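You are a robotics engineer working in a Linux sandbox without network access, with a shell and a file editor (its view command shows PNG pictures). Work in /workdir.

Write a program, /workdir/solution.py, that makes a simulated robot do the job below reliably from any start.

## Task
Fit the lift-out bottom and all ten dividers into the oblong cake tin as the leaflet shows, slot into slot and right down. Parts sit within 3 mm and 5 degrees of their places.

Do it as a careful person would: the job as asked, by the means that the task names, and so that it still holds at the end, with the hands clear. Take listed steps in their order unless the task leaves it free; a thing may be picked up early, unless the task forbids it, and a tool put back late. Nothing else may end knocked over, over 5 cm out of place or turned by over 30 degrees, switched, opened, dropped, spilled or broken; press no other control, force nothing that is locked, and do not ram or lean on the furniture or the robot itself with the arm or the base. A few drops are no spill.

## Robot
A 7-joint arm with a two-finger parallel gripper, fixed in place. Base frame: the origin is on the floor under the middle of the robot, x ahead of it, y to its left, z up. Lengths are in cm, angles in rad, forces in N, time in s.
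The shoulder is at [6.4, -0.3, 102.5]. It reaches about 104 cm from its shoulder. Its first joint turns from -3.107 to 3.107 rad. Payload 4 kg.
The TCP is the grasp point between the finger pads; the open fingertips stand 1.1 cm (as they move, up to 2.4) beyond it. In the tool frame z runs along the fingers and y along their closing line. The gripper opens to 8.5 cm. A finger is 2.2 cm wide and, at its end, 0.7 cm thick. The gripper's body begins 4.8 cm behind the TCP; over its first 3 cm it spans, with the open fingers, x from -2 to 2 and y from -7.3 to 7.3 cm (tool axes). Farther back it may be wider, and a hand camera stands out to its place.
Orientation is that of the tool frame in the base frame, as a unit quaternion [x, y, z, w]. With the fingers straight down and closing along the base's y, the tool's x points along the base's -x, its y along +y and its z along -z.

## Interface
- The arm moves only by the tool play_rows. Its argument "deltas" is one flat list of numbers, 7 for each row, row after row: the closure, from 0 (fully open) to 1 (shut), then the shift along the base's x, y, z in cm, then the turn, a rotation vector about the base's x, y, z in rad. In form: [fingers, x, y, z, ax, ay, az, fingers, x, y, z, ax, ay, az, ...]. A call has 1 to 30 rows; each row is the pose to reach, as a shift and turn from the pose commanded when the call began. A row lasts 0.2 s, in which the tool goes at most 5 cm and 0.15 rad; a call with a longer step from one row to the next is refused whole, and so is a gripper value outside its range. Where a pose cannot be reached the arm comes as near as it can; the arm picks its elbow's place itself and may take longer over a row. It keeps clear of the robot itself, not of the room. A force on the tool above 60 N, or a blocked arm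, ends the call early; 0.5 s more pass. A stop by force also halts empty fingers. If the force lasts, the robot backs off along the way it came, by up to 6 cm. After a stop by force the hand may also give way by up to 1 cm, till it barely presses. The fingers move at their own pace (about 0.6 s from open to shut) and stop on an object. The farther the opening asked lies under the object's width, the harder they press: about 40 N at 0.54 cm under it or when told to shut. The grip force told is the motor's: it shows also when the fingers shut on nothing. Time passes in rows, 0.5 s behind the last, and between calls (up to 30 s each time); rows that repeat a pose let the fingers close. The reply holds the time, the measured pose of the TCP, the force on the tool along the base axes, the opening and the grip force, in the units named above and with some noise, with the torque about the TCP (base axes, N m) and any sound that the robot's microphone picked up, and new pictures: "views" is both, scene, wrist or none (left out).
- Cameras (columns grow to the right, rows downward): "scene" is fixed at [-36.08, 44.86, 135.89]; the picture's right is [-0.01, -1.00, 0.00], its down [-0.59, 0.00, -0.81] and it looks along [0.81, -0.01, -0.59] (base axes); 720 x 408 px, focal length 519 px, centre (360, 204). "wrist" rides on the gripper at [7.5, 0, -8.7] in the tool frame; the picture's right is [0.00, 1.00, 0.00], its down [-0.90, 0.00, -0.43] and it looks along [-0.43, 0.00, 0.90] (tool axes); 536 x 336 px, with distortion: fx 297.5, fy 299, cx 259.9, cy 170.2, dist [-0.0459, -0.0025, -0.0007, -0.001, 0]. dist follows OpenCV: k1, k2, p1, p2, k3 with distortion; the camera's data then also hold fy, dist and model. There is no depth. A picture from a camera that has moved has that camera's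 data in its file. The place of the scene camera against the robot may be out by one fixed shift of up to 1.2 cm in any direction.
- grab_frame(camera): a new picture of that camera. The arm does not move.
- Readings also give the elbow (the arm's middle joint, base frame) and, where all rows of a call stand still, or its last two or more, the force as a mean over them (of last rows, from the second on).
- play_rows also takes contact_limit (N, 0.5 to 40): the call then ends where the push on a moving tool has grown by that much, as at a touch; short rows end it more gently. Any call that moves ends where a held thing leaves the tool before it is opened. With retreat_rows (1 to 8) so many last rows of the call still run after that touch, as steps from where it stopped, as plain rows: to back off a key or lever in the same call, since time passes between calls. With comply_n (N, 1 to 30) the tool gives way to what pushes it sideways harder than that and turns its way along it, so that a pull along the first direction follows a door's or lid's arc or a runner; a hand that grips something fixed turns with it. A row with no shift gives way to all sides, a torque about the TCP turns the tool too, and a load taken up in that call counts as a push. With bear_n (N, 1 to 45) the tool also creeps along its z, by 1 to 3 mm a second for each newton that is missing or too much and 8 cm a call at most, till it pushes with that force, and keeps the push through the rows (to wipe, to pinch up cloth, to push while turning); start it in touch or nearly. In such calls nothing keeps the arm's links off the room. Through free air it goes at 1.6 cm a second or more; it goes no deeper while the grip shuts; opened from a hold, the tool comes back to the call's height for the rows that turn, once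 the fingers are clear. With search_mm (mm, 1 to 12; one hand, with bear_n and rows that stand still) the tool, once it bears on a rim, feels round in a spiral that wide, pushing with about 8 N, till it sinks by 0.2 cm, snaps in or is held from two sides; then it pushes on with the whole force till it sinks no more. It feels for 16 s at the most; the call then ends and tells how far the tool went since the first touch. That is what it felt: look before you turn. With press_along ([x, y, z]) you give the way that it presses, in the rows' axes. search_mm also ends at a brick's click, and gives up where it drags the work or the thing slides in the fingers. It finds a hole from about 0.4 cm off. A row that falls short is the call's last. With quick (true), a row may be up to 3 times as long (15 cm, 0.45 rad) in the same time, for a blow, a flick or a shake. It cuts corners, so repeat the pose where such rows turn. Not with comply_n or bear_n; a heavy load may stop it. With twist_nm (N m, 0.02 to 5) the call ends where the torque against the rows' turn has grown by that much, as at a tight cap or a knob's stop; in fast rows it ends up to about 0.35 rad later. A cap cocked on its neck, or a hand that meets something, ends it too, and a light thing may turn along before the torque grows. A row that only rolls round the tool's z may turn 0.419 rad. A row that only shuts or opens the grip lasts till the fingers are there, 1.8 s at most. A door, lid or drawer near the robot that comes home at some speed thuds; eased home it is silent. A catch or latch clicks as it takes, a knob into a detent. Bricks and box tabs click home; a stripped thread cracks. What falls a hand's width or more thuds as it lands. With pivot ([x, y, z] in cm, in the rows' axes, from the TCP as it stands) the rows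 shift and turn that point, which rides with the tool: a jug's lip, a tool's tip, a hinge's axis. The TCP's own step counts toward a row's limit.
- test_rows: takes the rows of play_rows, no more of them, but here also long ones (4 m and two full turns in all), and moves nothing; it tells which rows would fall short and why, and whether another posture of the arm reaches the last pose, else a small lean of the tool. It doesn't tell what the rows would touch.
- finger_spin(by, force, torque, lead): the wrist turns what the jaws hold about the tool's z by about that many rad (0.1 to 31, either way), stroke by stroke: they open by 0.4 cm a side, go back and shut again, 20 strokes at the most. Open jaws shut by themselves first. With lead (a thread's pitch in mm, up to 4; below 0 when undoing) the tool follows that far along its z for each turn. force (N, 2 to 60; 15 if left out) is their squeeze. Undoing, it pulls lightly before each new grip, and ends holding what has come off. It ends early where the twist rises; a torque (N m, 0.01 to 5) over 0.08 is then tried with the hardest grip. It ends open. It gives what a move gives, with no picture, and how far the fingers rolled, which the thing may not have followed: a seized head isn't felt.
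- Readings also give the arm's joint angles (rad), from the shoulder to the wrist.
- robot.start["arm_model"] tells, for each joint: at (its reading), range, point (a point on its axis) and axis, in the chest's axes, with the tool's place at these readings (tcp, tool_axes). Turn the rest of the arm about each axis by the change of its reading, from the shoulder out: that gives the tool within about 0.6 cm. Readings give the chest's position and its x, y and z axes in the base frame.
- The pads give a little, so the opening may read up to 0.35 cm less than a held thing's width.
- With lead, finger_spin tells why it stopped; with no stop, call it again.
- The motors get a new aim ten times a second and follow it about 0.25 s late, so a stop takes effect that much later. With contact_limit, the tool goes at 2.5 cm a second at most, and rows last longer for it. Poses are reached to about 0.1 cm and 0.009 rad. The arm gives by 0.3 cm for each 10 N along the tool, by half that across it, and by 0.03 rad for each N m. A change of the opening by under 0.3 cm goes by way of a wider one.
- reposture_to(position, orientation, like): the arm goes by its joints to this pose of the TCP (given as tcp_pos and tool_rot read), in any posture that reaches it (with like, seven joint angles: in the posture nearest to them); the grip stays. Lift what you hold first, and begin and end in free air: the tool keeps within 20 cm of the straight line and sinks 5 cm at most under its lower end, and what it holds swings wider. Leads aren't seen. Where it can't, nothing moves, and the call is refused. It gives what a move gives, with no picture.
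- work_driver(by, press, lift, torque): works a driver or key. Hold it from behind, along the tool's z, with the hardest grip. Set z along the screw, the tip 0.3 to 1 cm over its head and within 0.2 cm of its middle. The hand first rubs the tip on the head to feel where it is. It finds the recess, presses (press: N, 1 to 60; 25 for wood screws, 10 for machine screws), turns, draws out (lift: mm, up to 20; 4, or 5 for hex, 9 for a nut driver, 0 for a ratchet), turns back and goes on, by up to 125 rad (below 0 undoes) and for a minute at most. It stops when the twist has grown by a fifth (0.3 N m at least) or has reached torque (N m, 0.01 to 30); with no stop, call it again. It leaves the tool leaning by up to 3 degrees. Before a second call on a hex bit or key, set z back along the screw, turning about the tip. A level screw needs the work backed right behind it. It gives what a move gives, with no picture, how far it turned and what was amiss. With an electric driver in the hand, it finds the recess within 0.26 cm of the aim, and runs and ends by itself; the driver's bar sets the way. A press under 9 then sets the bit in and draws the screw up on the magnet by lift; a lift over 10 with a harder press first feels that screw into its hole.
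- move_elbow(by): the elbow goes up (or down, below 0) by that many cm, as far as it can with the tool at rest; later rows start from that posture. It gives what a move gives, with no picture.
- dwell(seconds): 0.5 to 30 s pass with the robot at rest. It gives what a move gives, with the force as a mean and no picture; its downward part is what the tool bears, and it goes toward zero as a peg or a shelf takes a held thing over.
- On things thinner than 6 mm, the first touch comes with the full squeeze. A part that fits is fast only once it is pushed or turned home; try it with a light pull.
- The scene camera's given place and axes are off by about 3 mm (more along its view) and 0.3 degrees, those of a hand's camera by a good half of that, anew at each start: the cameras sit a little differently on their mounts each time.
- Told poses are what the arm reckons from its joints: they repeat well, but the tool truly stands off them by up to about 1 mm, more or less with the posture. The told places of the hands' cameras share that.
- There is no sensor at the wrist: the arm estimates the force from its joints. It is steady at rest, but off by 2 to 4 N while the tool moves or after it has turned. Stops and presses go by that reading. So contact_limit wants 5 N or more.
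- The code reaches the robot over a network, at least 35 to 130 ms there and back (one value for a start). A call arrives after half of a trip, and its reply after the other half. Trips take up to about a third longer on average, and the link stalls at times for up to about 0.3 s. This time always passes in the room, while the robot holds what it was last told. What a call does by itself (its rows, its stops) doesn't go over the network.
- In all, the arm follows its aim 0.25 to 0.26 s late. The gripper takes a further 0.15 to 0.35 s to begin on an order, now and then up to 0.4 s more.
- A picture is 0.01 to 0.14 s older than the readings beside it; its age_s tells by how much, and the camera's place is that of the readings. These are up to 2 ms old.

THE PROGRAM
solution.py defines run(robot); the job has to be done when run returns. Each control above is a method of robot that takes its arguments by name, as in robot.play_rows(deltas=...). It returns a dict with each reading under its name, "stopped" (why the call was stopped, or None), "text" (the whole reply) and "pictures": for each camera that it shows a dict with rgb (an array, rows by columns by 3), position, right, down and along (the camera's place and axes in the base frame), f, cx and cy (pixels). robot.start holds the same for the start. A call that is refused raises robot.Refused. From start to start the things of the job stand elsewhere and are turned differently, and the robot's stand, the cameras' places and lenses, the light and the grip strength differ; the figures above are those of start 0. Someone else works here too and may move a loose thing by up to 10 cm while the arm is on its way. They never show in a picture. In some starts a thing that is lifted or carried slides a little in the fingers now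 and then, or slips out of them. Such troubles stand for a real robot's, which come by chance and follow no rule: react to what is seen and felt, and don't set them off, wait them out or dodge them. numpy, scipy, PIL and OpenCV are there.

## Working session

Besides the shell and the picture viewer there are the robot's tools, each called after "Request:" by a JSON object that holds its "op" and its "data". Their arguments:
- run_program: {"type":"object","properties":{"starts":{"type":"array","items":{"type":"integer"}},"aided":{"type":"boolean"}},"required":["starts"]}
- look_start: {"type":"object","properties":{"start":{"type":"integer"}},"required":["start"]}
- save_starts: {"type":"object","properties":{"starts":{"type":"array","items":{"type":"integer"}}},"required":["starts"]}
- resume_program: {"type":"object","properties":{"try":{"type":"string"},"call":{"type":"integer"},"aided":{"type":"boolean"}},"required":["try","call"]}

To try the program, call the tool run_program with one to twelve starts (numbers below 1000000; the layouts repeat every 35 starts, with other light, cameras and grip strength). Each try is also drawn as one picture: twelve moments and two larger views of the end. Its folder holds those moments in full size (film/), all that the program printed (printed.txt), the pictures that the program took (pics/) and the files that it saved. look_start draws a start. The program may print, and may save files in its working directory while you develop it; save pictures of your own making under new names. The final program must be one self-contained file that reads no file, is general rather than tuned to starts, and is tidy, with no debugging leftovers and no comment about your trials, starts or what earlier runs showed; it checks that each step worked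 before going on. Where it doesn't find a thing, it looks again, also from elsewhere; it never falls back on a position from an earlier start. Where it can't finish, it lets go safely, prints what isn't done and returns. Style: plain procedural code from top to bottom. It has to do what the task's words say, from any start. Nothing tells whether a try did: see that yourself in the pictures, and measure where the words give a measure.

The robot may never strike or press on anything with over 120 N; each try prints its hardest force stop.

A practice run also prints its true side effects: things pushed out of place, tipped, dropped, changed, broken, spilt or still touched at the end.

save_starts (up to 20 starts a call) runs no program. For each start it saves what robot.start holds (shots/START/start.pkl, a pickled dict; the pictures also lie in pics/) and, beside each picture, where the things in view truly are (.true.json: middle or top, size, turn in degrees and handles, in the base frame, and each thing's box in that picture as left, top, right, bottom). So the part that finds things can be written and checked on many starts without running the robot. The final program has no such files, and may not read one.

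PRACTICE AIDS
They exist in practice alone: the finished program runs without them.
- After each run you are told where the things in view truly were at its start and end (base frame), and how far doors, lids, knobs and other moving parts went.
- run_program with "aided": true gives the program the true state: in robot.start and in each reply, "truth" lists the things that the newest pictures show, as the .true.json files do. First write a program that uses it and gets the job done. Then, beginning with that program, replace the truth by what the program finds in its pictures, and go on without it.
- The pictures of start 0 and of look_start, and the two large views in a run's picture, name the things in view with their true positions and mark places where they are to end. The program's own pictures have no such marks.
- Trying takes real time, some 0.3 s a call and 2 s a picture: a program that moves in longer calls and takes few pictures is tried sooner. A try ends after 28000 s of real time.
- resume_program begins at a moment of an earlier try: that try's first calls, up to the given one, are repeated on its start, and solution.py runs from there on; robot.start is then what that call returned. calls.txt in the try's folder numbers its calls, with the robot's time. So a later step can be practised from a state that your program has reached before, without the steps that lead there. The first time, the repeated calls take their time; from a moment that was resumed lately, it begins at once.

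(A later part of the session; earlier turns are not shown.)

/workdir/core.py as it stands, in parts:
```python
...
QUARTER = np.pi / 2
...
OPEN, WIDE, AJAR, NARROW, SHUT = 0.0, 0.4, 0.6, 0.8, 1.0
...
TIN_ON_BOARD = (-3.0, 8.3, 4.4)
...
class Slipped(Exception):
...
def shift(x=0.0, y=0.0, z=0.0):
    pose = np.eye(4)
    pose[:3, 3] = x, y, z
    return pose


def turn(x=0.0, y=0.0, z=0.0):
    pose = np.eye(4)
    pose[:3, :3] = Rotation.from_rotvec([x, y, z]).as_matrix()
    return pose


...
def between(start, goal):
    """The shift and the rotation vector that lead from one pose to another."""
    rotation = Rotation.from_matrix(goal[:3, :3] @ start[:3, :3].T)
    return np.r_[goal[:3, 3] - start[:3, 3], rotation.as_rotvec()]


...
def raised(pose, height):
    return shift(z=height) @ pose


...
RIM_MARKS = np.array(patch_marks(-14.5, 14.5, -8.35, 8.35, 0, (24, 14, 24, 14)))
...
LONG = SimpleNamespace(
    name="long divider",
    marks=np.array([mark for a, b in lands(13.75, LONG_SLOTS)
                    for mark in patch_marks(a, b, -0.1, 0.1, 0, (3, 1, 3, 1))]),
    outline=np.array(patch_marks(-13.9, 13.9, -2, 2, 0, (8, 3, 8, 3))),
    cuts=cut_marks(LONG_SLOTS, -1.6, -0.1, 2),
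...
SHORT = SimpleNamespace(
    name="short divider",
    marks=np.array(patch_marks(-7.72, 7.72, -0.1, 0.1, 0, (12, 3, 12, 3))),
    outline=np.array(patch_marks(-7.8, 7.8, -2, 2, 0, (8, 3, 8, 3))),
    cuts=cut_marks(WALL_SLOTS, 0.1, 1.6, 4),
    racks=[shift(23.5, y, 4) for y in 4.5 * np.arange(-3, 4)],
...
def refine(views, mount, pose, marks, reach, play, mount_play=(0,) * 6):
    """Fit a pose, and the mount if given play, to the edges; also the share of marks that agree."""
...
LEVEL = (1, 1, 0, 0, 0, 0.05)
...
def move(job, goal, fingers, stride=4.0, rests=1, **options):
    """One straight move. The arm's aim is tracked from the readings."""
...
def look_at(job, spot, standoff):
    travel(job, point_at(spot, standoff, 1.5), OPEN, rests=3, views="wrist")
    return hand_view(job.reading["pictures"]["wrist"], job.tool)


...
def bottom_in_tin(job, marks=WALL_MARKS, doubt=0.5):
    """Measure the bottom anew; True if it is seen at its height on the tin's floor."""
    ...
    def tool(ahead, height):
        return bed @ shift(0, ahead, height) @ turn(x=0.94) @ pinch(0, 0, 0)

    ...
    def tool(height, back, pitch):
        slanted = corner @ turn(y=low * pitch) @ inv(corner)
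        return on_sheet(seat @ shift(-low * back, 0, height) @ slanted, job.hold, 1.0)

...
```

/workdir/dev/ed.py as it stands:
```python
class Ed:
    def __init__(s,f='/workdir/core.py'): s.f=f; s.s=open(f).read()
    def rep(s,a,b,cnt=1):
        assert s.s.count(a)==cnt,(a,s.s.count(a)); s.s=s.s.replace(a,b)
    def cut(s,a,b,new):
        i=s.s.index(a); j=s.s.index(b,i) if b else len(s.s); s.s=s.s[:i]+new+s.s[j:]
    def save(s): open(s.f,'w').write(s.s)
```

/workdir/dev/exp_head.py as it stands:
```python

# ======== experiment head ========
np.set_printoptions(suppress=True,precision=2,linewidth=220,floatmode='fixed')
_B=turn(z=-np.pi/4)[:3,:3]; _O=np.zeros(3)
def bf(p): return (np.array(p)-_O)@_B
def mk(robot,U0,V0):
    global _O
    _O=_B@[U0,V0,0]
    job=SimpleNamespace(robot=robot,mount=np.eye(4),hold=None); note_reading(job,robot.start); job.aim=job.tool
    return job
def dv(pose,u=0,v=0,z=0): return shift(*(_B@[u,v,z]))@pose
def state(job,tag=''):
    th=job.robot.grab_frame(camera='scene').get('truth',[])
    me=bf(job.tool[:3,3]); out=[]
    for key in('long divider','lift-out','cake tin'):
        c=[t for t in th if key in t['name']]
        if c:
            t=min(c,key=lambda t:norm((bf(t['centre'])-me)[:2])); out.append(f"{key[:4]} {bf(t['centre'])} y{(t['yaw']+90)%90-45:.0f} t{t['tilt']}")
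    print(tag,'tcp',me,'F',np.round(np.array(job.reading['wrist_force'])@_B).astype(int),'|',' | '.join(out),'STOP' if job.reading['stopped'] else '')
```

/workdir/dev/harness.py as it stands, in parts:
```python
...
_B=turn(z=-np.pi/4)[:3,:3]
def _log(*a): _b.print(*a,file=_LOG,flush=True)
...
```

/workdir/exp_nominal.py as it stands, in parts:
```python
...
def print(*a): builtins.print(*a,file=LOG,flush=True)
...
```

Request:
{"op": "run_program", "data": {"starts": [146,150], "aided": true}}

```text
start 146: the program ran to its end; ended at 488 s after 220 calls; force stops 0; side effects: none; picture: runs/062_start146/film.png
truly, at the start (base frame, cm): lift-out bottom middle [39.2, 26.5, 77.1], turned -45.0 degrees; long divider middle [27.4, 52.5, 76.2], turned 45.0 degrees; long divider middle [30.3, 49.6, 76.2], turned 45.0 degrees; long divider middle [33.3, 46.6, 76.2], turned 45.0 degrees; short divider middle [55.5, 5.3, 76.2], turned -45.0 degrees; short divider middle [58.7, 8.5, 76.2], turned -45.0 degrees; short divider middle [61.9, 11.7, 76.2], turned -45.0 degrees; short divider middle [65.1, 14.8, 76.2], turned -45.0 degrees; short divider middle [68.2, 18.0, 76.2], turned -45.0 degrees; short divider middle [71.4, 21.2, 76.2], turned -45.0 degrees; short divider middle [74.6, 24.4, 76.2], turned -45.0 degrees; divider board middle [48.4, 31.5, 74.3], turned -45.0 degrees; oblong cake tin middle [52.2, 39.5, 76.4], turned -45.0 degrees
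truly, at the end (base frame, cm): lift-out bottom middle [52.2, 39.4, 77.4], turned -45.0 degrees; long divider middle [49.4, 36.6, 76.7], turned 135.0 degrees; long divider middle [52.2, 39.3, 76.7], turned 135.0 degrees; long divider middle [54.9, 42.1, 76.7], turned 135.0 degrees; short divider middle [44.8, 46.8, 76.7], turned 45.0 degrees; short divider middle [47.3, 44.3, 76.7], turned 45.0 degrees; short divider middle [49.7, 41.9, 76.7], turned 45.0 degrees; short divider middle [52.2, 39.4, 76.7], turned 45.0 degrees; short divider middle [54.6, 36.9, 76.7], turned 45.0 degrees; short divider middle [57.1, 34.4, 76.7], turned 45.0 degrees; short divider middle [59.5, 31.9, 76.7], turned 45.0 degrees; oblong cake tin middle [52.1, 39.4, 76.4], turned -45.0 degrees; divider board middle [48.4, 31.5, 74.3], turned -45.0 degrees; leaflet middle [66.5, 56.4, 86.3], turned -47.0 degrees
A long divider stopped 2.5 cm over its seat and is lifted out again.
A short divider stopped 3.5 cm over its seat and is lifted out again.
The bottom and all ten dividers are in the tin.

start 150: the program ran to its end; ended at 448 s after 203 calls; force stops 0; side effects: none; picture: runs/062_start150/film.png
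truly, at the start (base frame, cm): lift-out bottom middle [32.2, 33.6, 77.1], turned -45.0 degrees; long divider middle [20.3, 59.6, 76.2], turned 45.0 degrees; long divider middle [23.3, 56.6, 76.2], turned 45.0 degrees; long divider middle [26.2, 53.7, 76.2], turned 45.0 degrees; short divider middle [48.4, 12.4, 76.2], turned -45.0 degrees; short divider middle [51.6, 15.6, 76.2], turned -45.0 degrees; short divider middle [54.8, 18.7, 76.2], turned -45.0 degrees; short divider middle [58.0, 21.9, 76.2], turned -45.0 degrees; short divider middle [61.2, 25.1, 76.2], turned -45.0 degrees; short divider middle [64.3, 28.3, 76.2], turned -45.0 degrees; short divider middle [67.5, 31.5, 76.2], turned -45.0 degrees; divider board middle [41.4, 38.5, 74.3], turned -45.0 degrees; oblong cake tin middle [45.1, 46.5, 76.4], turned -45.0 degrees
truly, at the end (base frame, cm): lift-out bottom middle [45.1, 46.4, 77.4], turned -44.0 degrees; long divider middle [42.3, 43.6, 76.7], turned 136.0 degrees; long divider middle [45.1, 46.4, 76.7], turned 136.0 degrees; long divider middle [47.8, 49.2, 76.7], turned 136.0 degrees; short divider middle [37.6, 53.8, 76.7], turned 45.0 degrees; short divider middle [40.0, 51.3, 76.7], turned 46.0 degrees; short divider middle [42.6, 48.8, 76.7], turned 45.0 degrees; short divider middle [45.1, 46.4, 76.7], turned 46.0 degrees; short divider middle [47.6, 43.9, 76.7], turned 46.0 degrees; short divider middle [50.1, 41.4, 76.7], turned 46.0 degrees; short divider middle [52.6, 39.1, 76.7], turned 46.0 degrees; oblong cake tin middle [45.1, 46.5, 76.4], turned -45.0 degrees; divider board middle [41.4, 38.5, 74.3], turned -45.0 degrees; leaflet middle [61.0, 66.4, 86.3], turned -53.0 degrees
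The bottom and all ten dividers are in the tin.
```

```bash
cd /workdir && cat > dev/e15.py <<'E'

# resume with the tin taken from truth, then the rest of the job
TIN=(52.15,39.45); NEXT=(LONG,2)
def survey_tin(job):
    _J['o']=np.array([*TIN,0])-_B@[-3,8.3,0]
    move(job,raised(job.aim,6),NARROW)
    tin=shift(*TIN,78.6)@turn(z=-np.pi/4)
    views=[look_at(job,tin@turn(z=side*QUARTER),19) for side in (0,1,2)]
    mount=np.eye(4)
    for _ in range(2):
        tin,mount,agree=refine(views,mount,tin,RIM_MARKS,0.4,LEVEL,(0.1,0.1,0.2,0.001,0.001,0))
    job.tin,job.mount=tin,mount; job.board=tin@inv(shift(*TIN_ON_BOARD))
def fit_bottom(job):
    _log('BOTTOM',bottom_in_tin(job))
_fd=fit_divider
def fit_divider(job,kind,number):
    if kind is LONG and number<NEXT[1]: return
    if kind is SHORT and number>0: return
    _fd(job,kind,number)
E
cat core.py dev/harness.py dev/e15.py > solution.py; python3 - <<'E'
L=[l.split() for l in open('/workdir/runs/061_start150/calls.txt') if l[0].isdigit()]
t=0
print(' '.join(f"{l[0]}:{float(l[1])-float(p[1]):.1f}" for p,l in zip(L[85:],L[86:])))
E
ls runs/061_start150/pics | grep png | tr '\n' ' '; head -3 runs/061_start150/calls.txt
```

```text
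87:1.7 88:3.2 89:0.9 90:0.9 91:1.0 92:1.7 93:1.2 94:1.7 95:3.6 96:1.4 97:2.5 98:2.6 99:1.1 100:1.2 101:1.7 102:2.4 103:1.3 104:3.6 105:3.7 106:1.5 107:1.6 108:3.5 109:1.7 110:3.1 111:1.0 112:1.7 113:1.2 114:1.5 115:3.3 116:0.9 117:1.0 118:4.0 119:2.2 120:1.9 121:1.4 122:3.6 123:2.1 124:2.0 125:0.9 126:1.0 127:0.9 128:4.4 129:2.2 130:1.9 131:1.4 132:3.6 133:2.2 134:1.9 135:4.4 136:2.2 137:1.9 138:1.4 139:3.7 140:2.1 141:1.9 142:1.0 143:1.0 144:0.9 145:4.3 146:2.1 147:2.0 148:1.3 149:3.6 150:2.1 151:2.0 152:1.0 153:2.8 154:1.7 155:2.0 156:1.3 157:3.6 158:2.1 159:2.0 160:0.9 161:3.0 162:1.7 163:2.0 164:1.3 165:3.7 166:2.1 167:2.0 168:4.3 169:2.2 170:2.0 171:1.3 172:3.6 173:2.2 174:1.9 175:1.0 176:5.3 177:2.4 178:1.3 179:1.5 180:3.8 181:1.5 182:2.0 183:3.6 184:1.1 185:3.2 186:0.9 187:1.0 188:0.9 189:1.8 190:1.1 191:1.8 192:3.1 193:5.4 194:1.9 195:1.4 196:1.4 197:3.8 198:1.6 199:1.7 200:3.6 201:1.7 202:3.1 203:2.2 204:1.1 205:1.6 206:3.3 207:5.3 208:2.0 209:1.3 210:1.4 211:3.9 212:1.6 213:1.5 214:3.6 215:1.7 216:3.1 217:2.0 218:1.1 219:1.6 220:3.3 221:5.3 222:2.0 223:1.3 224:1.4 225:3.7 226:1.5 227:1.6 228:3.6 229:1.1 230:3.2 231:2.3 232:1.4 233:1.7 234:3.2 235:5.3 236:2.0 237:1.3 238:1.4 239:3.8 240:1.5 241:1.6 242:3.6 243:1.6 244:3.4 245:2.1 246:1.2 247:1.5 248:3.2 249:5.3 250:2.0 251:1.3 252:1.4 253:3.9 254:1.5 255:1.8 256:3.6 257:1.6 258:3.2 259:2.1 260:1.2 261:1.5 262:3.2 263:0.9 264:5.6 265:2.0 266:1.3 267:1.4 268:3.8 269:1.6 270:1.9
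000_scene.png 000_wrist.png 003_wrist.png 004_wrist.png 010_wrist.png 012_wrist.png 013_wrist.png 015_wrist.png 016_wrist.png 024_wrist.png 026_wrist.png 027_wrist.png 028_wrist.png 038_wrist.png 039_wrist.png 045_wrist.png 064_wrist.png 065_wrist.png 073_wrist.png 088_wrist.png 089_wrist.png 097_wrist.png 111_wrist.png 112_wrist.png 123_wrist.png 137_wrist.png 138_wrist.png 221_wrist.png 222_wrist.png 240_wrist.png 241_wrist.png 255_wrist.png 256_wrist.png 271_wrist.png 272_wrist.png 286_wrist.png 287_wrist.png 301_wrist.png 302_wrist.png 317_wrist.png 1 11.4 s reposture_to
2 12.8 s play_rows
3 15.2 s play_rows
```

Request:
{"op": "resume_program", "data": {"try": "061_start146", "call": 78, "aided": true}}

```text
start 146: the program ran to its end; ended at 281 s after 53 calls; force stops 0; side effects: none; picture: runs/063_start146/film.png
truly, at the start (base frame, cm): lift-out bottom middle [39.2, 26.5, 77.1], turned -45.0 degrees; long divider middle [27.4, 52.5, 76.2], turned 45.0 degrees; long divider middle [30.3, 49.6, 76.2], turned 45.0 degrees; long divider middle [33.3, 46.6, 76.2], turned 45.0 degrees; short divider middle [55.5, 5.3, 76.2], turned -45.0 degrees; short divider middle [58.7, 8.5, 76.2], turned -45.0 degrees; short divider middle [61.9, 11.7, 76.2], turned -45.0 degrees; short divider middle [65.1, 14.8, 76.2], turned -45.0 degrees; short divider middle [68.2, 18.0, 76.2], turned -45.0 degrees; short divider middle [71.4, 21.2, 76.2], turned -45.0 degrees; short divider middle [74.6, 24.4, 76.2], turned -45.0 degrees; divider board middle [48.4, 31.5, 74.3], turned -45.0 degrees; oblong cake tin middle [52.2, 39.5, 76.4], turned -45.0 degrees
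truly, at the end (base frame, cm): lift-out bottom middle [52.3, 39.4, 77.4], turned -45.0 degrees; long divider middle [49.4, 36.7, 76.7], turned 135.0 degrees; long divider middle [52.2, 39.4, 76.7], turned 135.0 degrees; long divider middle [54.9, 42.2, 76.7], turned 135.0 degrees; short divider middle [44.7, 46.8, 76.7], turned 45.0 degrees; short divider middle [58.7, 8.5, 76.2], turned -45.0 degrees; short divider middle [61.9, 11.7, 76.2], turned -45.0 degrees; short divider middle [65.1, 14.8, 76.2], turned -45.0 degrees; short divider middle [68.2, 18.0, 76.2], turned -45.0 degrees; short divider middle [71.4, 21.2, 76.2], turned -45.0 degrees; short divider middle [74.6, 24.4, 76.2], turned -45.0 degrees; oblong cake tin middle [52.1, 39.4, 76.4], turned -45.0 degrees; divider board middle [48.4, 31.5, 74.3], turned -45.0 degrees; leaflet middle [66.5, 56.4, 86.3], turned -47.0 degrees
The bottom and all ten dividers are in the tin.
```

```bash
cd /workdir; grep -vE '^    \.' runs/063_start146/log.txt | cut -c1-150; grep -E '^    \.' runs/063_start146/log.txt | head -3; ls runs/063_start146/pics | grep png | tr '\n' ' '
```

```text
STAND 12 56.5
  locate 48 [-2.89  8.20 80.30 -0.21] score 0.94 agree 0.91
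BOTTOM True
  found lo [-26.86   0.43  79.60  14.97] HIGH agree 1.00
  take [-26.86   0.43  79.60  14.97] [ 0.05  0.01 -0.01] call 16 ff 31.2
  locate 12 [-11.32   4.19  86.20  -0.39] score 1.00 agree 1.00
  locate 14 [-2.88  8.09 78.60 -0.09] score 0.84 agree 1.00
  locate 24 [-2.77  8.12 80.30 -0.21] score 0.89 agree 1.00
  sight tin [-0.36 -0.00] bottom [ 0.12 -0.08] hold [0.12 0.10] b 0.11
  lowered 0.51 call 25
  press -0.03 call 30
  locate 48 [-2.90  8.19 80.30 -0.15] score 0.95 agree 0.96
  found sh [ 23.55 -13.54  78.20  -0.22]  agree 1.00
  take [ 23.55 -13.54  78.20  -0.22] [-0.00 -0.01 -0.00] call 38 ff 30.2
  lowered 0.00 call 45
  press -0.05 call 50
  locate 48 [-2.91  8.12 80.30 -0.06] score 0.94 agree 0.91
ELBOW nearest to shelf [  6.41 -27.06 133.11] 43 maxU 6 minU -17 minz 126
END cpu 1 [('li', 77.4, 0), ('lo', 76.7, 0), ('sh', 76.2, 0), ('sh', 76.7, 0)]
    . 1 175.0 [-20.02   2.17  95.47] e [-0.04 -0.02  0.02] [0 0 0] F [0 1 0] op 1.66 
    . 2 179.8 [-2.94  8.27 97.62] e [ 0.06 -0.03  0.02] [ 0  6 -5] F [ 0 -2  1] op 8.51 
    . 3 183.4 [-3.01  8.34 97.56] e [-0.01  0.04 -0.04] [4 0 2] F [ 1 -1  0] op 8.51 
105_wrist.png 107_wrist.png 108_wrist.png 109_wrist.png 111_wrist.png 112_wrist.png 113_wrist.png 114_wrist.png 115_wrist.png 125_wrist.png 139_wrist.png 141_wrist.png 162_wrist.png 163_scene.png 164_wrist.png 
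```

```bash
cd /workdir && cat > dev/e16.py <<'E'

def run(robot):
    job=mk(robot,2,56.5)
    from PIL import Image
    r=robot.grab_frame(camera='wrist'); Image.fromarray(r['pictures']['wrist']['rgb']).save('w.png')
    th=r['truth']+robot.grab_frame(camera='scene')['truth']
    print('tcp',bf(job.tool[:3,3]),'rot',np.degrees(between(turn(z=np.pi/4)@turn(x=np.pi),job.tool)[3:]@_B),'F',np.array(job.reading['wrist_force'])@_B,job.reading['opening'])
    seen=set()
    for t in th:
        c=bf(t['centre'])
        if -18<c[0]<12 and 0<c[1]<17 and 'board' not in t['name'] and tuple(c) not in seen:
            seen.add(tuple(c)); print(t['name'][:5],c,t['yaw'],t['tilt'])
E
cat core.py dev/exp_head.py dev/e16.py > solution.py; python3 -c "
import numpy as np
B=np.array([[1,-1],[1,1]])/2**.5
print(B@[41.4,38.5])"
```

```text
[ 2.05060967 56.49783182]
```

Request:
{"op": "resume_program", "data": {"try": "061_start150", "call": 128, "aided": true}}

```text
start 150: the program ran to its end; ended at 280 s after 2 calls; force stops 0; side effects: short divider is still touched; picture: runs/064_start150/film.png
truly, at the start (base frame, cm): lift-out bottom middle [32.2, 33.6, 77.1], turned -45.0 degrees; long divider middle [20.3, 59.6, 76.2], turned 45.0 degrees; long divider middle [23.3, 56.6, 76.2], turned 45.0 degrees; long divider middle [26.2, 53.7, 76.2], turned 45.0 degrees; short divider middle [48.4, 12.4, 76.2], turned -45.0 degrees; short divider middle [51.6, 15.6, 76.2], turned -45.0 degrees; short divider middle [54.8, 18.7, 76.2], turned -45.0 degrees; short divider middle [58.0, 21.9, 76.2], turned -45.0 degrees; short divider middle [61.2, 25.1, 76.2], turned -45.0 degrees; short divider middle [64.3, 28.3, 76.2], turned -45.0 degrees;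 short divider middle [67.5, 31.5, 76.2], turned -45.0 degrees; divider board middle [41.4, 38.5, 74.3], turned -45.0 degrees; oblong cake tin middle [45.1, 46.5, 76.4], turned -45.0 degrees
truly, at the end (base frame, cm): lift-out bottom middle [45.2, 46.5, 77.4], turned -45.0 degrees; long divider middle [42.4, 43.8, 76.7], turned 135.0 degrees; long divider middle [45.2, 46.5, 76.7], turned 135.0 degrees; long divider middle [48.0, 49.3, 76.7], turned 135.0 degrees; short divider middle [37.6, 53.7, 78.7], turned 45.0 degrees; short divider middle [51.6, 15.6, 76.2], turned -45.0 degrees; short divider middle [54.8, 18.7, 76.2], turned -45.0 degrees; short divider middle [58.0, 21.9, 76.2], turned -45.0 degrees; short divider middle [61.2, 25.1, 76.2], turned -45.0 degrees; short divider middle [64.3, 28.3, 76.2], turned -45.0 degrees; short divider middle [67.5, 31.5, 76.2], turned -45.0 degrees; oblong cake tin middle [45.0, 46.5, 76.4], turned -45.0 degrees; divider board middle [41.4, 38.5, 74.3], turned -45.0 degrees; leaflet middle [61.0, 66.4, 86.3], turned -53.0 degrees; wash tray middle [15.7, 77.9, 75.5], turned -45.0 degrees; orange t-shirt middle [24.6, 86.8, 76.0], its own corners (two of the hem, then the upper outer ends) [[26.3, 82.2, 73.6], [25.1, 88.3, 76.1], [24.6, 74.2, 73.6], [32.6, 90.6, 73.5]], the middle of its top edge [12.0, 85.6, 73.7], 20% lying open
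tcp [-13.38  10.01  81.13] rot [ 5.67 -0.11 -0.25] F [ 1.41 -1.13 -0.50] 0.21
lift- [-2.92  8.34 77.40] -45.0 0
long  [-2.99  4.45 76.70] 135.0 0
long  [-2.92  8.34 76.70] 135.0 0
long  [-2.92 12.30 76.70] 135.0 0
short [-13.38   8.06  78.70] 45.0 0
oblon [-3.06  8.20 76.40] -45.0 0
```

```bash
cd /workdir; python3 - <<'E'
import glob,re
for d in sorted(glob.glob('runs/050_start*')+glob.glob('runs/06[01]_start*')):
    p=open(d+'/printed.txt').read()
    st=re.findall(r'A (\w+) divider stopped ([\d.]+)',p)
    if not st: continue
    n=sorted(int(f.split('/')[-1][:3]) for f in glob.glob(d+'/pics/*_wrist.png'))
    g=[b-a for a,b in zip(n,n[1:]) if b-a>2]
    print(d[-12:],[s[0][0]+s[1] for s in st],g[-9:])
E
```

```text
050_start123 ['s3.6', 's3.3'] [8, 15, 17, 16, 27, 16, 15, 22, 15]
050_start124 ['s1.8', 's3.6'] [10, 16, 25, 15, 15, 16, 20, 18, 25]
050_start125 ['s3.8', 's3.6', 's3.7', 's3.8', 's3.6', 's3.7'] [7, 14, 15, 44, 20, 46, 14, 14, 14]
060_start132 ['s3.0'] [9, 16, 24, 15, 21, 18, 16, 15, 20]
060_start135 ['s3.6', 's3.6'] [8, 14, 25, 17, 15, 24, 15, 18, 19]
060_start136 ['s2.0'] [10, 15, 25, 16, 15, 15, 15, 14, 16]
060_start137 ['s3.5', 's3.0'] [8, 14, 18, 25, 15, 15, 23, 14, 14]
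060_start140 ['s3.3', 's2.9'] [7, 15, 26, 17, 15, 23, 15, 15, 17]
061_start148 ['s3.4'] [14, 18, 23, 15, 15, 15, 8, 15, 19]
061_start150 ['s2.0', 's2.0', 's2.0', 's2.0', 's4.0', 's4.0', 's1.9'] [11, 14, 83, 18, 14, 15, 14, 14, 15]
061_start151 ['s3.7', 's3.5', 's3.6'] [8, 15, 16, 17, 44, 15, 17, 16, 14]
061_start152 ['s3.6', 's3.7'] [7, 15, 28, 15, 24, 15, 18, 17, 17]
```

```bash
cd /workdir && cat > dev/edit30.py <<'E'
import sys; sys.path.insert(0,'/workdir/dev')
from ed import Ed
e=Ed()
e.rep('''NUDGES = (0, 0, 0.15, -0.15, 0.3, -0.3)     # a divider's aim after so many misses
''','''# A divider's aim, lengthwise and sideways, after so many misses.
NUDGES = ((0, 0), (0, 0), (-0.15, 0), (0.15, 0), (0, 0.2), (0, -0.2), (-0.3, 0), (0.3, 0))
''')
e.rep('''    """Work a held divider down into its slots; False if it does not go in.

    The height at which it is stopped tells whether it missed lengthwise or sideways.
    """
    misses = [0, 0]
    while max(misses) < len(NUDGES):
''','''    """Work a held divider down into its slots; False if it does not go in."""
    for nudge in NUDGES:
''')
e.rep('''        seat = bottom @ slots @ shift(room / 2 if kind is SHORT else 0)
        seat = seat @ shift(NUDGES[misses[0]], NUDGES[misses[1]]) @ inv(error)
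''','''        seat = bottom @ slots @ shift(room / 2 if kind is SHORT else 0) @ shift(*nudge) @ inv(error)
''')
e.rep('''        sideways = (left > 2.8) == (kind is LONG)
        misses[int(sideways)] += 1
''','')
e.save()
E
grep -q "for nudge in NUDGES" core.py || python3 dev/edit30.py; awk 'length>100' core.py; grep -n -A16 "^def insert_divider" core.py; cp core.py solution.py
```

```text
872:def insert_divider(job, kind, slots):
873-    """Work a held divider down into its slots; False if it does not go in."""
874-    for nudge in NUDGES:
875-        error, tin, bottom = np.eye(4), job.tin, job.bottom
876-        if kind is LONG:
877-            error, tin, bottom = sight_long(job, slots)
878-        room = offset(bottom @ slots, tin)[0]
879-        seat = bottom @ slots @ shift(room / 2 if kind is SHORT else 0) @ shift(*nudge) @ inv(error)
880-        left = lower_divider(job, kind, seat, np.sign(room))
881-        if left < 0.8:
882-            return True
883-        print(f"A {kind.name} stopped {left:.1f} cm over its seat and is lifted out again.")
884-        level_divider(job, kind, seat)
885-    return False
886-
887-
888-def carry_divider(job, kind, sheet, home, slots):
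```

Request:
{"op": "run_program", "data": {"starts": [153,154,155,156,157,158,159,160,161,162,163,164]}}

```text
start 153: the program ran to its end; ended at 458 s after 192 calls; force stops 0; side effects: none; picture: runs/065_start153/film.png
truly, at the start (base frame, cm): lift-out bottom middle [42.8, 37.1, 77.1], turned -45.0 degrees; long divider middle [30.9, 63.1, 76.2], turned 45.0 degrees; long divider middle [33.9, 60.2, 76.2], turned 45.0 degrees; long divider middle [36.8, 57.2, 76.2], turned 45.0 degrees; short divider middle [59.0, 15.9, 76.2], turned -45.0 degrees; short divider middle [62.2, 19.1, 76.2], turned -45.0 degrees; short divider middle [65.4, 22.3, 76.2], turned -45.0 degrees; short divider middle [68.6, 25.5, 76.2], turned -45.0 degrees; short divider middle [71.8, 28.6, 76.2], turned -45.0 degrees; short divider middle [75.0, 31.8, 76.2], turned -45.0 degrees; short divider middle [78.1, 35.0, 76.2], turned -45.0 degrees
truly, at the end (base frame, cm): lift-out bottom middle [55.8, 50.0, 77.4], turned -45.0 degrees; long divider middle [52.9, 47.3, 76.7], turned 135.0 degrees; long divider middle [55.7, 50.0, 76.7], turned 135.0 degrees; long divider middle [58.5, 52.8, 76.7], turned 135.0 degrees; short divider middle [48.3, 57.5, 76.7], turned 45.0 degrees; short divider middle [50.7, 55.0, 76.7], turned 45.0 degrees; short divider middle [53.3, 52.5, 76.7], turned 45.0 degrees; short divider middle [55.7, 50.1, 76.7], turned 45.0 degrees; short divider middle [58.2, 47.5, 76.7], turned 45.0 degrees; short divider middle [60.7, 45.1, 76.7], turned 45.0 degrees; short divider middle [63.2, 42.6, 76.7], turned 45.0 degrees; oblong cake tin middle [55.6, 50.0, 76.4], turned -45.0 degrees; divider board middle [52.0, 42.1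, 74.3], turned -45.0 degrees; leaflet middle [70.5, 69.5, 86.3], turned -42.0 degrees
The bottom and all ten dividers are in the tin.

start 154: the program ran to its end; ended at 482 s after 211 calls; force stops 0; side effects: none; picture: runs/065_start154/film.png
truly, at the start (base frame, cm): lift-out bottom middle [39.2, 40.7, 77.1], turned -45.0 degrees; long divider middle [27.4, 66.7, 76.2], turned 45.0 degrees; long divider middle [30.3, 63.7, 76.2], turned 45.0 degrees; long divider middle [33.3, 60.7, 76.2], turned 45.0 degrees; short divider middle [55.5, 19.4, 76.2], turned -45.0 degrees; short divider middle [58.7, 22.6, 76.2], turned -45.0 degrees; short divider middle [61.9, 25.8, 76.2], turned -45.0 degrees; short divider middle [65.1, 29.0, 76.2], turned -45.0 degrees; short divider middle [68.2, 32.2, 76.2], turned -45.0 degrees; short divider middle [71.4, 35.4, 76.2], turned -45.0 degrees; short divider middle [74.6, 38.5, 76.2], turned -45.0 degrees; divider board middle [48.4, 45.6, 74.3], turned -45.0 degrees; green t-shirt middle [13.9, 76.1, 76.0], its own corners (two of the hem, then the upper outer ends) [[12.2, 80.7, 73.6], [13.4, 74.7, 76.1], [13.9, 88.7, 73.6], [5.9, 72.4, 73.5]], the middle of its top edge [26.4, 77.3, 73.7], 20% lying open; oblong cake tin middle [52.2, 53.6, 76.4], turned -45.0 degrees
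truly, at the end (base frame, cm): lift-out bottom middle [52.2, 53.8, 77.4], turned -45.0 degrees; long divider middle [49.4, 51.0, 76.7], turned 135.0 degrees; long divider middle [52.2, 53.8, 76.7], turned 135.0 degrees; long divider middle [55.0, 56.6, 76.7], turned 135.0 degrees; short divider middle [44.7, 61.2, 76.7], turned 45.0 degrees; short divider middle [47.3, 58.8, 76.7], turned 45.0 degrees; short divider middle [49.7, 56.3, 76.7], turned 45.0 degrees; short divider middle [52.2, 53.9, 76.7], turned 45.0 degrees; short divider middle [54.7, 51.4, 76.7], turned 45.0 degrees; short divider middle [57.2, 48.9, 76.7], turned 45.0 degrees; short divider middle [59.6, 46.4, 76.7], turned 45.0 degrees; oblong cake tin middle [52.2, 53.6, 76.4], turned -45.0 degrees; divider board middle [48.4, 45.6, 74.3], turned -45.0 degrees; leaflet middle [76.5, 64.2, 86.3], turned -51.0 degrees
A long divider stopped 1.0 cm over its seat and is lifted out again.
The bottom and all ten dividers are in the tin.

start 155: the program ran to its end; ended at 485 s after 211 calls; force stops 0; side effects: none; picture: runs/065_start155/film.png
truly, at the start (base frame, cm): lift-out bottom middle [35.7, 30.1, 77.1], turned -45.0 degrees; long divider middle [23.8, 56.1, 76.2], turned 45.0 degrees; long divider middle [26.8, 53.1, 76.2], turned 45.0 degrees; long divider middle [29.8, 50.1, 76.2], turned 45.0 degrees; short divider middle [52.0, 8.8, 76.2], turned -45.0 degrees; short divider middle [55.2, 12.0, 76.2], turned -45.0 degrees; short divider middle [58.3, 15.2, 76.2], turned -45.0 degrees; short divider middle [61.5, 18.4, 76.2], turned -45.0 degrees; short divider middle [64.7, 21.6, 76.2], turned -45.0 degrees; short divider middle [67.9, 24.7, 76.2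], turned -45.0 degrees; short divider middle [71.1, 27.9, 76.2], turned -45.0 degrees; divider board middle [44.9, 35.0, 74.3], turned -45.0 degrees; oblong cake tin middle [48.6, 43.0, 76.4], turned -45.0 degrees; green t-shirt middle [10.3, 65.5, 76.0], its own corners (two of the hem, then the upper outer ends) [[8.6, 70.1, 73.6], [9.8, 64.0, 76.1], [10.4, 78.1, 73.6], [2.3, 61.7, 73.5]], the middle of its top edge [22.9, 66.7, 73.7], 20% lying open
truly, at the end (base frame, cm): lift-out bottom middle [48.7, 43.0, 77.4], turned -45.0 degrees; long divider middle [46.0, 40.2, 76.7], turned 135.0 degrees; long divider middle [48.7, 42.9, 76.7], turned 135.0 degrees; long divider middle [51.5, 45.7, 76.7], turned 135.0 degrees; short divider middle [41.3, 50.3, 76.7], turned 45.0 degrees; short divider middle [43.8, 47.9, 76.7], turned 45.0 degrees; short divider middle [46.3, 45.4, 76.7], turned 45.0 degrees; short divider middle [48.7, 42.9, 76.7], turned 45.0 degrees; short divider middle [51.2, 40.5, 76.7], turned 45.0 degrees; short divider middle [53.7, 38.0, 76.7], turned 45.0 degrees; short divider middle [56.2, 35.5, 76.7], turned 45.0 degrees; oblong cake tin middle [48.6, 42.9, 76.4], turned -45.0 degrees; divider board middle [44.9, 35.0, 74.3], turned -45.0 degrees; leaflet middle [65.7, 61.4, 86.3], turned -37.0 degrees
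A short divider stopped 1.4 cm over its seat and is lifted out again.
A short divider stopped 3.4 cm over its seat and is lifted out again.
The bottom and all ten dividers are in the tin.

start 156: the program ran to its end; ended at 445 s after 195 calls; force stops 0; side effects: none; picture: runs/065_start156/film.png
truly, at the start (base frame, cm): lift-out bottom middle [39.2, 40.7, 77.1], turned -45.0 degrees; long divider middle [27.4, 66.7, 76.2], turned 45.0 degrees; long divider middle [30.3, 63.7, 76.2], turned 45.0 degrees; long divider middle [33.3, 60.7, 76.2], turned 45.0 degrees; short divider middle [55.5, 19.4, 76.2], turned -45.0 degrees; short divider middle [58.7, 22.6, 76.2], turned -45.0 degrees; short divider middle [61.9, 25.8, 76.2], turned -45.0 degrees; short divider middle [65.1, 29.0, 76.2], turned -45.0 degrees; short divider middle [68.2, 32.2, 76.2], turned -45.0 degrees; short divider middle [71.4, 35.4, 76.2], turned -45.0 degrees; short divider middle [74.6, 38.5, 76.2], turned -45.0 degrees; divider board middle [48.4, 45.6, 74.3], turned -45.0 degrees; oblong cake tin middle [52.2, 53.6, 76.4], turned -45.0 degrees; folded maroon t-shirt middle [81.8, 15.0, 76.1], turned -44.0 degrees; folded grey t-shirt middle [82.1, 15.9, 74.0], turned -46.0 degrees
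truly, at the end (base frame, cm): lift-out bottom middle [52.2, 53.6, 77.4], turned -45.0 degrees; long divider middle [49.4, 50.8, 76.7], turned 135.0 degrees; long divider middle [52.2, 53.5, 76.7], turned 135.0 degrees; long divider middle [55.0, 56.3, 76.7], turned 135.0 degrees; short divider middle [44.8, 61.0, 76.7], turned 45.0 degrees; short divider middle [47.2, 58.5, 76.7], turned 45.0 degrees; short divider middle [49.8, 56.0, 76.7], turned 45.0 degrees; short divider middle [52.2, 53.6, 76.7], turned 45.0 degrees; short divider middle [54.6, 51.0, 76.7], turned 45.0 degrees; short divider middle [57.2, 48.6, 76.7], turned 45.0 degrees; short divider middle [59.7, 46.1, 76.7], turned 45.0 degrees; oblong cake tin middle [52.1, 53.6, 76.4], turned -45.0 degrees; divider board middle [48.4, 45.6, 74.3], turned -45.0 degrees; leaflet middle [68.9, 74.6, 86.3], turned -46.0 degrees
The bottom and all ten dividers are in the tin.

start 157: the program ran to its end; ended at 450 s after 202 calls; force stops 0; side effects: none; picture: runs/065_start157/film.png
truly, at the start (base frame, cm): lift-out bottom middle [42.8, 30.1, 77.1], turned -45.0 degrees; long divider middle [30.9, 56.1, 76.2], turned 45.0 degrees; long divider middle [33.9, 53.1, 76.2], turned 45.0 degrees; long divider middle [36.8, 50.1, 76.2], turned 45.0 degrees; short divider middle [59.0, 8.8, 76.2], turned -45.0 degrees; short divider middle [62.2, 12.0, 76.2], turned -45.0 degrees; short divider middle [65.4, 15.2, 76.2], turned -45.0 degrees; short divider middle [68.6, 18.4, 76.2], turned -45.0 degrees; short divider middle [71.8, 21.6, 76.2], turned -45.0 degrees; short divider middle [75.0, 24.7, 76.2], turned -45.0 degrees; short divider middle [78.1, 27.9, 76.2], turned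 -45.0 degrees; divider board middle [52.0, 35.0, 74.3], turned -45.0 degrees; oblong cake tin middle [55.7, 43.0, 76.4], turned -45.0 degrees
truly, at the end (base frame, cm): lift-out bottom middle [55.8, 42.9, 77.4], turned -45.0 degrees; long divider middle [53.1, 40.1, 76.7], turned 135.0 degrees; long divider middle [55.8, 42.8, 76.7], turned 135.0 degrees; long divider middle [58.6, 45.6, 76.7], turned 135.0 degrees; short divider middle [48.4, 50.2, 76.7], turned 45.0 degrees; short divider middle [50.9, 47.7, 76.7], turned 45.0 degrees; short divider middle [53.4, 45.3, 76.7], turned 45.0 degrees; short divider middle [55.9, 42.8, 76.7], turned 45.0 degrees; short divider middle [58.3, 40.3, 76.7], turned 45.0 degrees; short divider middle [60.8, 37.8, 76.7], turned 45.0 degrees; short divider middle [63.3, 35.4, 76.7], turned 45.0 degrees; oblong cake tin middle [55.7, 42.9, 76.4], turned -45.0 degrees; divider board middle [52.0, 35.0, 74.3], turned -45.0 degrees; leaflet middle [72.4, 60.4, 86.3], turned -36.0 degrees
The bottom and all ten dividers are in the tin.

start 158: the program ran to its end; ended at 506 s after 221 calls; force stops 0; side effects: none; picture: runs/065_start158/film.png
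truly, at the start (base frame, cm): lift-out bottom middle [32.2, 33.6, 77.1], turned -45.0 degrees; long divider middle [20.3, 59.6, 76.2], turned 45.0 degrees; long divider middle [23.3, 56.6, 76.2], turned 45.0 degrees; long divider middle [26.2, 53.7, 76.2], turned 45.0 degrees; short divider middle [48.4, 12.4, 76.2], turned -45.0 degrees; short divider middle [51.6, 15.6, 76.2], turned -45.0 degrees; short divider middle [54.8, 18.7, 76.2], turned -45.0 degrees; short divider middle [58.0, 21.9, 76.2], turned -45.0 degrees; short divider middle [61.2, 25.1, 76.2], turned -45.0 degrees; short divider middle [64.3, 28.3, 76.2], turned -45.0 degrees; short divider middle [67.5, 31.5, 76.2], turned -45.0 degrees; divider board middle [41.4, 38.5, 74.3], turned -45.0 degrees; oblong cake tin middle [45.1, 46.5, 76.4], turned -45.0 degrees
truly, at the end (base frame, cm): lift-out bottom middle [45.2, 46.6, 77.4], turned -45.0 degrees; long divider middle [42.3, 43.9, 76.7], turned 135.0 degrees; long divider middle [45.1, 46.7, 76.7], turned 135.0 degrees; long divider middle [47.8, 49.4, 76.7], turned 135.0 degrees; short divider middle [37.7, 54.1, 76.7], turned 45.0 degrees; short divider middle [40.1, 51.6, 76.7], turned 45.0 degrees; short divider middle [42.6, 49.2, 76.7], turned 45.0 degrees; short divider middle [45.1, 46.7, 76.7], turned 45.0 degrees; short divider middle [47.6, 44.2, 76.7], turned 45.0 degrees; short divider middle [50.1, 41.7, 76.7], turned 45.0 degrees; short divider middle [52.5, 39.3, 76.7], turned 45.0 degrees; oblong cake tin middle [45.1, 46.6, 76.4], turned -45.0 degrees; divider board middle [41.4, 38.5, 74.3], turned -45.0 degrees; leaflet middle [69.8, 54.1, 86.3], turned -42.0 degrees
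A part has slipped out of the fingers.
A short divider stopped 3.6 cm over its seat and is lifted out again.
A short divider stopped 3.5 cm over its seat and is lifted out again.
The bottom and all ten dividers are in the tin.

start 159: the program ran to its end; ended at 454 s after 191 calls; force stops 0; side effects: none; picture: runs/065_start159/film.png
truly, at the start (base frame, cm): lift-out bottom middle [42.8, 37.1, 77.1], turned -45.0 degrees; long divider middle [30.9, 63.1, 76.2], turned 45.0 degrees; long divider middle [33.9, 60.2, 76.2], turned 45.0 degrees; long divider middle [36.8, 57.2, 76.2], turned 45.0 degrees; short divider middle [59.0, 15.9, 76.2], turned -45.0 degrees; short divider middle [62.2, 19.1, 76.2], turned -45.0 degrees; short divider middle [65.4, 22.3, 76.2], turned -45.0 degrees; short divider middle [68.6, 25.5, 76.2], turned -45.0 degrees; short divider middle [71.8, 28.6, 76.2], turned -45.0 degrees; short divider middle [75.0, 31.8, 76.2], turned -45.0 degrees; short divider middle [78.1, 35.0, 76.2], turned -45.0 degrees; divider board middle [52.0, 42.1, 74.3], turned -45.0 degrees; oblong cake tin middle [55.7, 50.1, 76.4], turned -45.0 degrees
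truly, at the end (base frame, cm): lift-out bottom middle [55.8, 50.1, 77.4], turned -45.0 degrees; long divider middle [53.1, 47.3, 76.7], turned 135.0 degrees; long divider middle [55.8, 50.1, 76.7], turned 135.0 degrees; long divider middle [58.6, 52.8, 76.7], turned 135.0 degrees; short divider middle [48.4, 57.5, 76.7], turned 45.0 degrees; short divider middle [50.9, 55.0, 76.7], turned 45.0 degrees; short divider middle [53.3, 52.5, 76.7], turned 45.0 degrees; short divider middle [55.8, 50.0, 76.7], turned 45.0 degrees; short divider middle [58.3, 47.6, 76.7], turned 45.0 degrees; short divider middle [60.8, 45.1, 76.7], turned 45.0 degrees; short divider middle [63.4, 42.7, 76.7], turned 45.0 degrees; oblong cake tin middle [55.7, 50.1, 76.4], turned -45.0 degrees; divider board middle [52.0, 42.1, 74.3], turned -45.0 degrees; leaflet middle [69.3, 73.3, 86.3], turned -46.0 degrees
The bottom and all ten dividers are in the tin.

start 160: the program ran to its end; ended at 446 s after 201 calls; force stops 0; side effects: none; picture: runs/065_start160/film.png
truly, at the start (base frame, cm): lift-out bottom middle [35.7, 37.1, 77.1], turned -45.0 degrees; long divider middle [23.8, 63.1, 76.2], turned 45.0 degrees; long divider middle [26.8, 60.2, 76.2], turned 45.0 degrees; long divider middle [29.8, 57.2, 76.2], turned 45.0 degrees; short divider middle [52.0, 15.9, 76.2], turned -45.0 degrees; short divider middle [55.2, 19.1, 76.2], turned -45.0 degrees; short divider middle [58.3, 22.3, 76.2], turned -45.0 degrees; short divider middle [61.5, 25.5, 76.2], turned -45.0 degrees; short divider middle [64.7, 28.6, 76.2], turned -45.0 degrees; short divider middle [67.9, 31.8, 76.2], turned -45.0 degrees; short divider middle [71.1, 35.0, 76.2],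 turned -45.0 degrees; divider board middle [44.9, 42.1, 74.3], turned -45.0 degrees; green t-shirt middle [10.3, 72.5, 76.0], its own corners (two of the hem, then the upper outer ends) [[8.6, 77.2, 73.6], [9.8, 71.1, 76.1], [10.4, 85.1, 73.6], [2.3, 68.8, 73.5]], the middle of its top edge [22.9, 73.8, 73.7], 20% lying open; oblong cake tin middle [48.6, 50.1, 76.4], turned -45.0 degrees
truly, at the end (base frame, cm): lift-out bottom middle [48.6, 50.0, 77.4], turned -45.0 degrees; long divider middle [45.9, 47.2, 76.7], turned 135.0 degrees; long divider middle [48.6, 50.0, 76.7], turned 135.0 degrees; long divider middle [51.4, 52.7, 76.7], turned 135.0 degrees; short divider middle [41.2, 57.3, 76.7], turned 45.0 degrees; short divider middle [43.7, 54.9, 76.7], turned 45.0 degrees; short divider middle [46.2, 52.4, 76.7], turned 45.0 degrees; short divider middle [48.6, 50.0, 76.7], turned 45.0 degrees; short divider middle [51.2, 47.5, 76.7], turned 45.0 degrees; short divider middle [53.6, 45.0, 76.7], turned 45.0 degrees; short divider middle [56.1, 42.5, 76.7], turned 45.0 degrees; oblong cake tin middle [48.6, 50.0, 76.4], turned -45.0 degrees; divider board middle [44.9, 42.1, 74.3], turned -45.0 degrees; leaflet middle [62.5, 70.1, 86.3], turned -37.0 degrees
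The bottom and all ten dividers are in the tin.

start 161: the program ran to its end; ended at 456 s after 202 calls; force stops 0; side effects: none; picture: runs/065_start161/film.png
truly, at the start (base frame, cm): lift-out bottom middle [28.6, 30.1, 77.1], turned -45.0 degrees; long divider middle [16.8, 56.1, 76.2], turned 45.0 degrees; long divider middle [19.7, 53.1, 76.2], turned 45.0 degrees; long divider middle [22.7, 50.1, 76.2], turned 45.0 degrees; short divider middle [44.9, 8.8, 76.2], turned -45.0 degrees; short divider middle [48.1, 12.0, 76.2], turned -45.0 degrees; short divider middle [51.3, 15.2, 76.2], turned -45.0 degrees; short divider middle [54.4, 18.4, 76.2], turned -45.0 degrees; short divider middle [57.6, 21.6, 76.2], turned -45.0 degrees; short divider middle [60.8, 24.7, 76.2], turned -45.0 degrees; short divider middle [64.0, 27.9, 76.2], turned -45.0 degrees; folded maroon t-shirt middle [71.2, 4.4, 76.1], turned -44.0 degrees; folded grey t-shirt middle [71.5, 5.3, 74.0], turned -46.0 degrees
truly, at the end (base frame, cm): lift-out bottom middle [41.5, 42.9, 77.4], turned -45.0 degrees; long divider middle [38.7, 40.1, 76.7], turned 135.0 degrees; long divider middle [41.5, 42.9, 76.7], turned 135.0 degrees; long divider middle [44.2, 45.6, 76.7], turned 135.0 degrees; short divider middle [34.1, 50.2, 76.7], turned 45.0 degrees; short divider middle [36.5, 47.8, 76.7], turned 45.0 degrees; short divider middle [39.0, 45.4, 76.7], turned 45.0 degrees; short divider middle [41.5, 42.9, 76.7], turned 45.0 degrees; short divider middle [44.0, 40.4, 76.7], turned 45.0 degrees; short divider middle [46.5, 37.9, 76.7], turned 45.0 degrees; short divider middle [49.0, 35.4, 76.7], turned 45.0 degrees; oblong cake tin middle [41.5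, 43.0, 76.4], turned -45.0 degrees; divider board middle [37.8, 35.0, 74.3], turned -45.0 degrees; leaflet middle [65.6, 58.6, 86.3], turned -43.0 degrees
The bottom and all ten dividers are in the tin.

start 162: the program ran to its end; ended at 455 s after 195 calls; force stops 0; side effects: none; picture: runs/065_start162/film.png
truly, at the start (base frame, cm): lift-out bottom middle [28.6, 37.1, 77.1], turned -45.0 degrees; long divider middle [16.8, 63.1, 76.2], turned 45.0 degrees; long divider middle [19.7, 60.2, 76.2], turned 45.0 degrees; long divider middle [22.7, 57.2, 76.2], turned 45.0 degrees; short divider middle [44.9, 15.9, 76.2], turned -45.0 degrees; short divider middle [48.1, 19.1, 76.2], turned -45.0 degrees; short divider middle [51.3, 22.3, 76.2], turned -45.0 degrees; short divider middle [54.4, 25.5, 76.2], turned -45.0 degrees; short divider middle [57.6, 28.6, 76.2], turned -45.0 degrees; short divider middle [60.8, 31.8, 76.2], turned -45.0 degrees; short divider middle [64.0, 35.0, 76.2], turned -45.0 degrees; folded maroon t-shirt middle [71.2, 11.4, 76.1], turned -44.0 degrees; folded grey t-shirt middle [71.5, 12.4, 74.0], turned -46.0 degrees
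truly, at the end (base frame, cm): lift-out bottom middle [41.6, 49.9, 77.4], turned -45.0 degrees; long divider middle [38.8, 47.1, 76.7], turned 135.0 degrees; long divider middle [41.6, 49.8, 76.7], turned 135.0 degrees; long divider middle [44.4, 52.6, 76.7], turned 135.0 degrees; short divider middle [34.3, 57.3, 76.7], turned 45.0 degrees; short divider middle [36.7, 54.8, 76.7], turned 44.0 degrees; short divider middle [39.1, 52.3, 76.7], turned 45.0 degrees; short divider middle [41.6, 49.8, 76.7], turned 44.0 degrees; short divider middle [44.1, 47.3, 76.7], turned 45.0 degrees; short divider middle [46.6, 44.8, 76.7], turned 45.0 degrees; short divider middle [49.1, 42.4, 76.7], turned 45.0 degrees; oblong cake tin middle [41.6, 50.0, 76.4], turned -45.0 degrees; divider board middle [37.8, 42.1, 74.3], turned -45.0 degrees; leaflet middle [58.8, 67.8, 86.3], turned -55.0 degrees
A short divider stopped 2.2 cm over its seat and is lifted out again.
The bottom and all ten dividers are in the tin.

start 163: the program ran to its end; ended at 484 s after 211 calls; force stops 0; side effects: none; picture: runs/065_start163/film.png
truly, at the start (base frame, cm): lift-out bottom middle [35.7, 44.2, 77.1], turned -45.0 degrees; long divider middle [23.8, 70.2, 76.2], turned 45.0 degrees; long divider middle [26.8, 67.2, 76.2], turned 45.0 degrees; long divider middle [29.8, 64.3, 76.2], turned 45.0 degrees; short divider middle [52.0, 23.0, 76.2], turned -45.0 degrees; short divider middle [55.2, 26.2, 76.2], turned -45.0 degrees; short divider middle [58.3, 29.3, 76.2], turned -45.0 degrees; short divider middle [61.5, 32.5, 76.2], turned -45.0 degrees; short divider middle [64.7, 35.7, 76.2], turned -45.0 degrees; short divider middle [67.9, 38.9,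 76.2], turned -45.0 degrees; short divider middle [71.1, 42.1, 76.2], turned -45.0 degrees; divider board middle [44.9, 49.1, 74.3], turned -45.0 degrees; folded maroon t-shirt middle [78.3, 18.5, 76.1], turned -44.0 degrees; folded grey t-shirt middle [78.6, 19.4, 74.0], turned -46.0 degrees
truly, at the end (base frame, cm): lift-out bottom middle [48.7, 57.0, 77.4], turned -45.0 degrees; long divider middle [46.0, 54.2, 76.7], turned 135.0 degrees; long divider middle [48.7, 56.9, 76.7], turned 135.0 degrees; long divider middle [51.4, 59.7, 76.7], turned 135.0 degrees; short divider middle [41.2, 64.3, 76.7], turned 45.0 degrees; short divider middle [43.8, 61.9, 76.7], turned 45.0 degrees; short divider middle [46.2, 59.4, 76.7], turned 46.0 degrees; short divider middle [48.7, 57.0, 76.7], turned 46.0 degrees; short divider middle [51.3, 54.5, 76.7], turned 45.0 degrees; short divider middle [53.7, 52.0, 76.7], turned 46.0 degrees; short divider middle [56.2, 49.5, 76.7], turned 45.0 degrees; oblong cake tin middle [48.6, 57.1, 76.4], turned -45.0 degrees; divider board middle [44.9, 49.1, 74.3], turned -45.0 degrees; leaflet middle [75.2, 62.1, 86.3], turned -47.0 degrees
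The bottom and all ten dividers are in the tin.

start 164: the program ran to its end; ended at 466 s after 211 calls; force stops 0; side effects: none; picture: runs/065_start164/film.png
truly, at the start (base frame, cm): lift-out bottom middle [33.4, 23.6, 77.1], turned 135.0 degrees; long divider middle [20.3, 52.5, 76.2], turned 45.0 degrees; long divider middle [23.3, 49.6, 76.2], turned 45.0 degrees; long divider middle [26.2, 46.6, 76.2], turned 45.0 degrees; short divider middle [48.4, 5.3, 76.2], turned -45.0 degrees; short divider middle [51.6, 8.5, 76.2], turned -45.0 degrees; short divider middle [54.8, 11.7, 76.2], turned -45.0 degrees; short divider middle [58.0, 14.8, 76.2], turned -45.0 degrees; short divider middle [61.2, 18.0, 76.2], turned -45.0 degrees; short divider middle [64.3, 21.2, 76.2], turned -45.0 degrees; short divider middle [67.5, 24.4, 76.2], turned -45.0 degrees; divider board middle [41.4, 31.5, 74.3], turned -45.0 degrees; oblong cake tin middle [45.1, 39.5, 76.4], turned -45.0 degrees; folded maroon t-shirt middle [74.8, 0.8, 76.1], turned -44.0 degrees; folded grey t-shirt middle [75.1, 1.8, 74.0], turned -46.0 degrees
truly, at the end (base frame, cm): lift-out bottom middle [45.2, 39.3, 77.4], turned 135.0 degrees; long divider middle [42.4, 36.5, 76.7], turned 135.0 degrees; long divider middle [45.1, 39.2, 76.7], turned 135.0 degrees; long divider middle [47.9, 42.0, 76.7], turned 135.0 degrees; short divider middle [37.8, 46.7, 76.7], turned 45.0 degrees; short divider middle [40.2, 44.2, 76.7], turned 45.0 degrees; short divider middle [42.7, 41.7, 76.7], turned 45.0 degrees; short divider middle [45.2, 39.2, 76.7], turned 45.0 degrees; short divider middle [47.6, 36.7, 76.7], turned 45.0 degrees; short divider middle [50.1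, 34.3, 76.7], turned 45.0 degrees; short divider middle [52.5, 31.8, 76.7], turned 45.0 degrees; oblong cake tin middle [45.1, 39.4, 76.4], turned -45.0 degrees; divider board middle [41.4, 31.5, 74.3], turned -45.0 degrees; leaflet middle [59.7, 64.2, 86.3], turned -44.0 degrees
The bottom and all ten dividers are in the tin.
```

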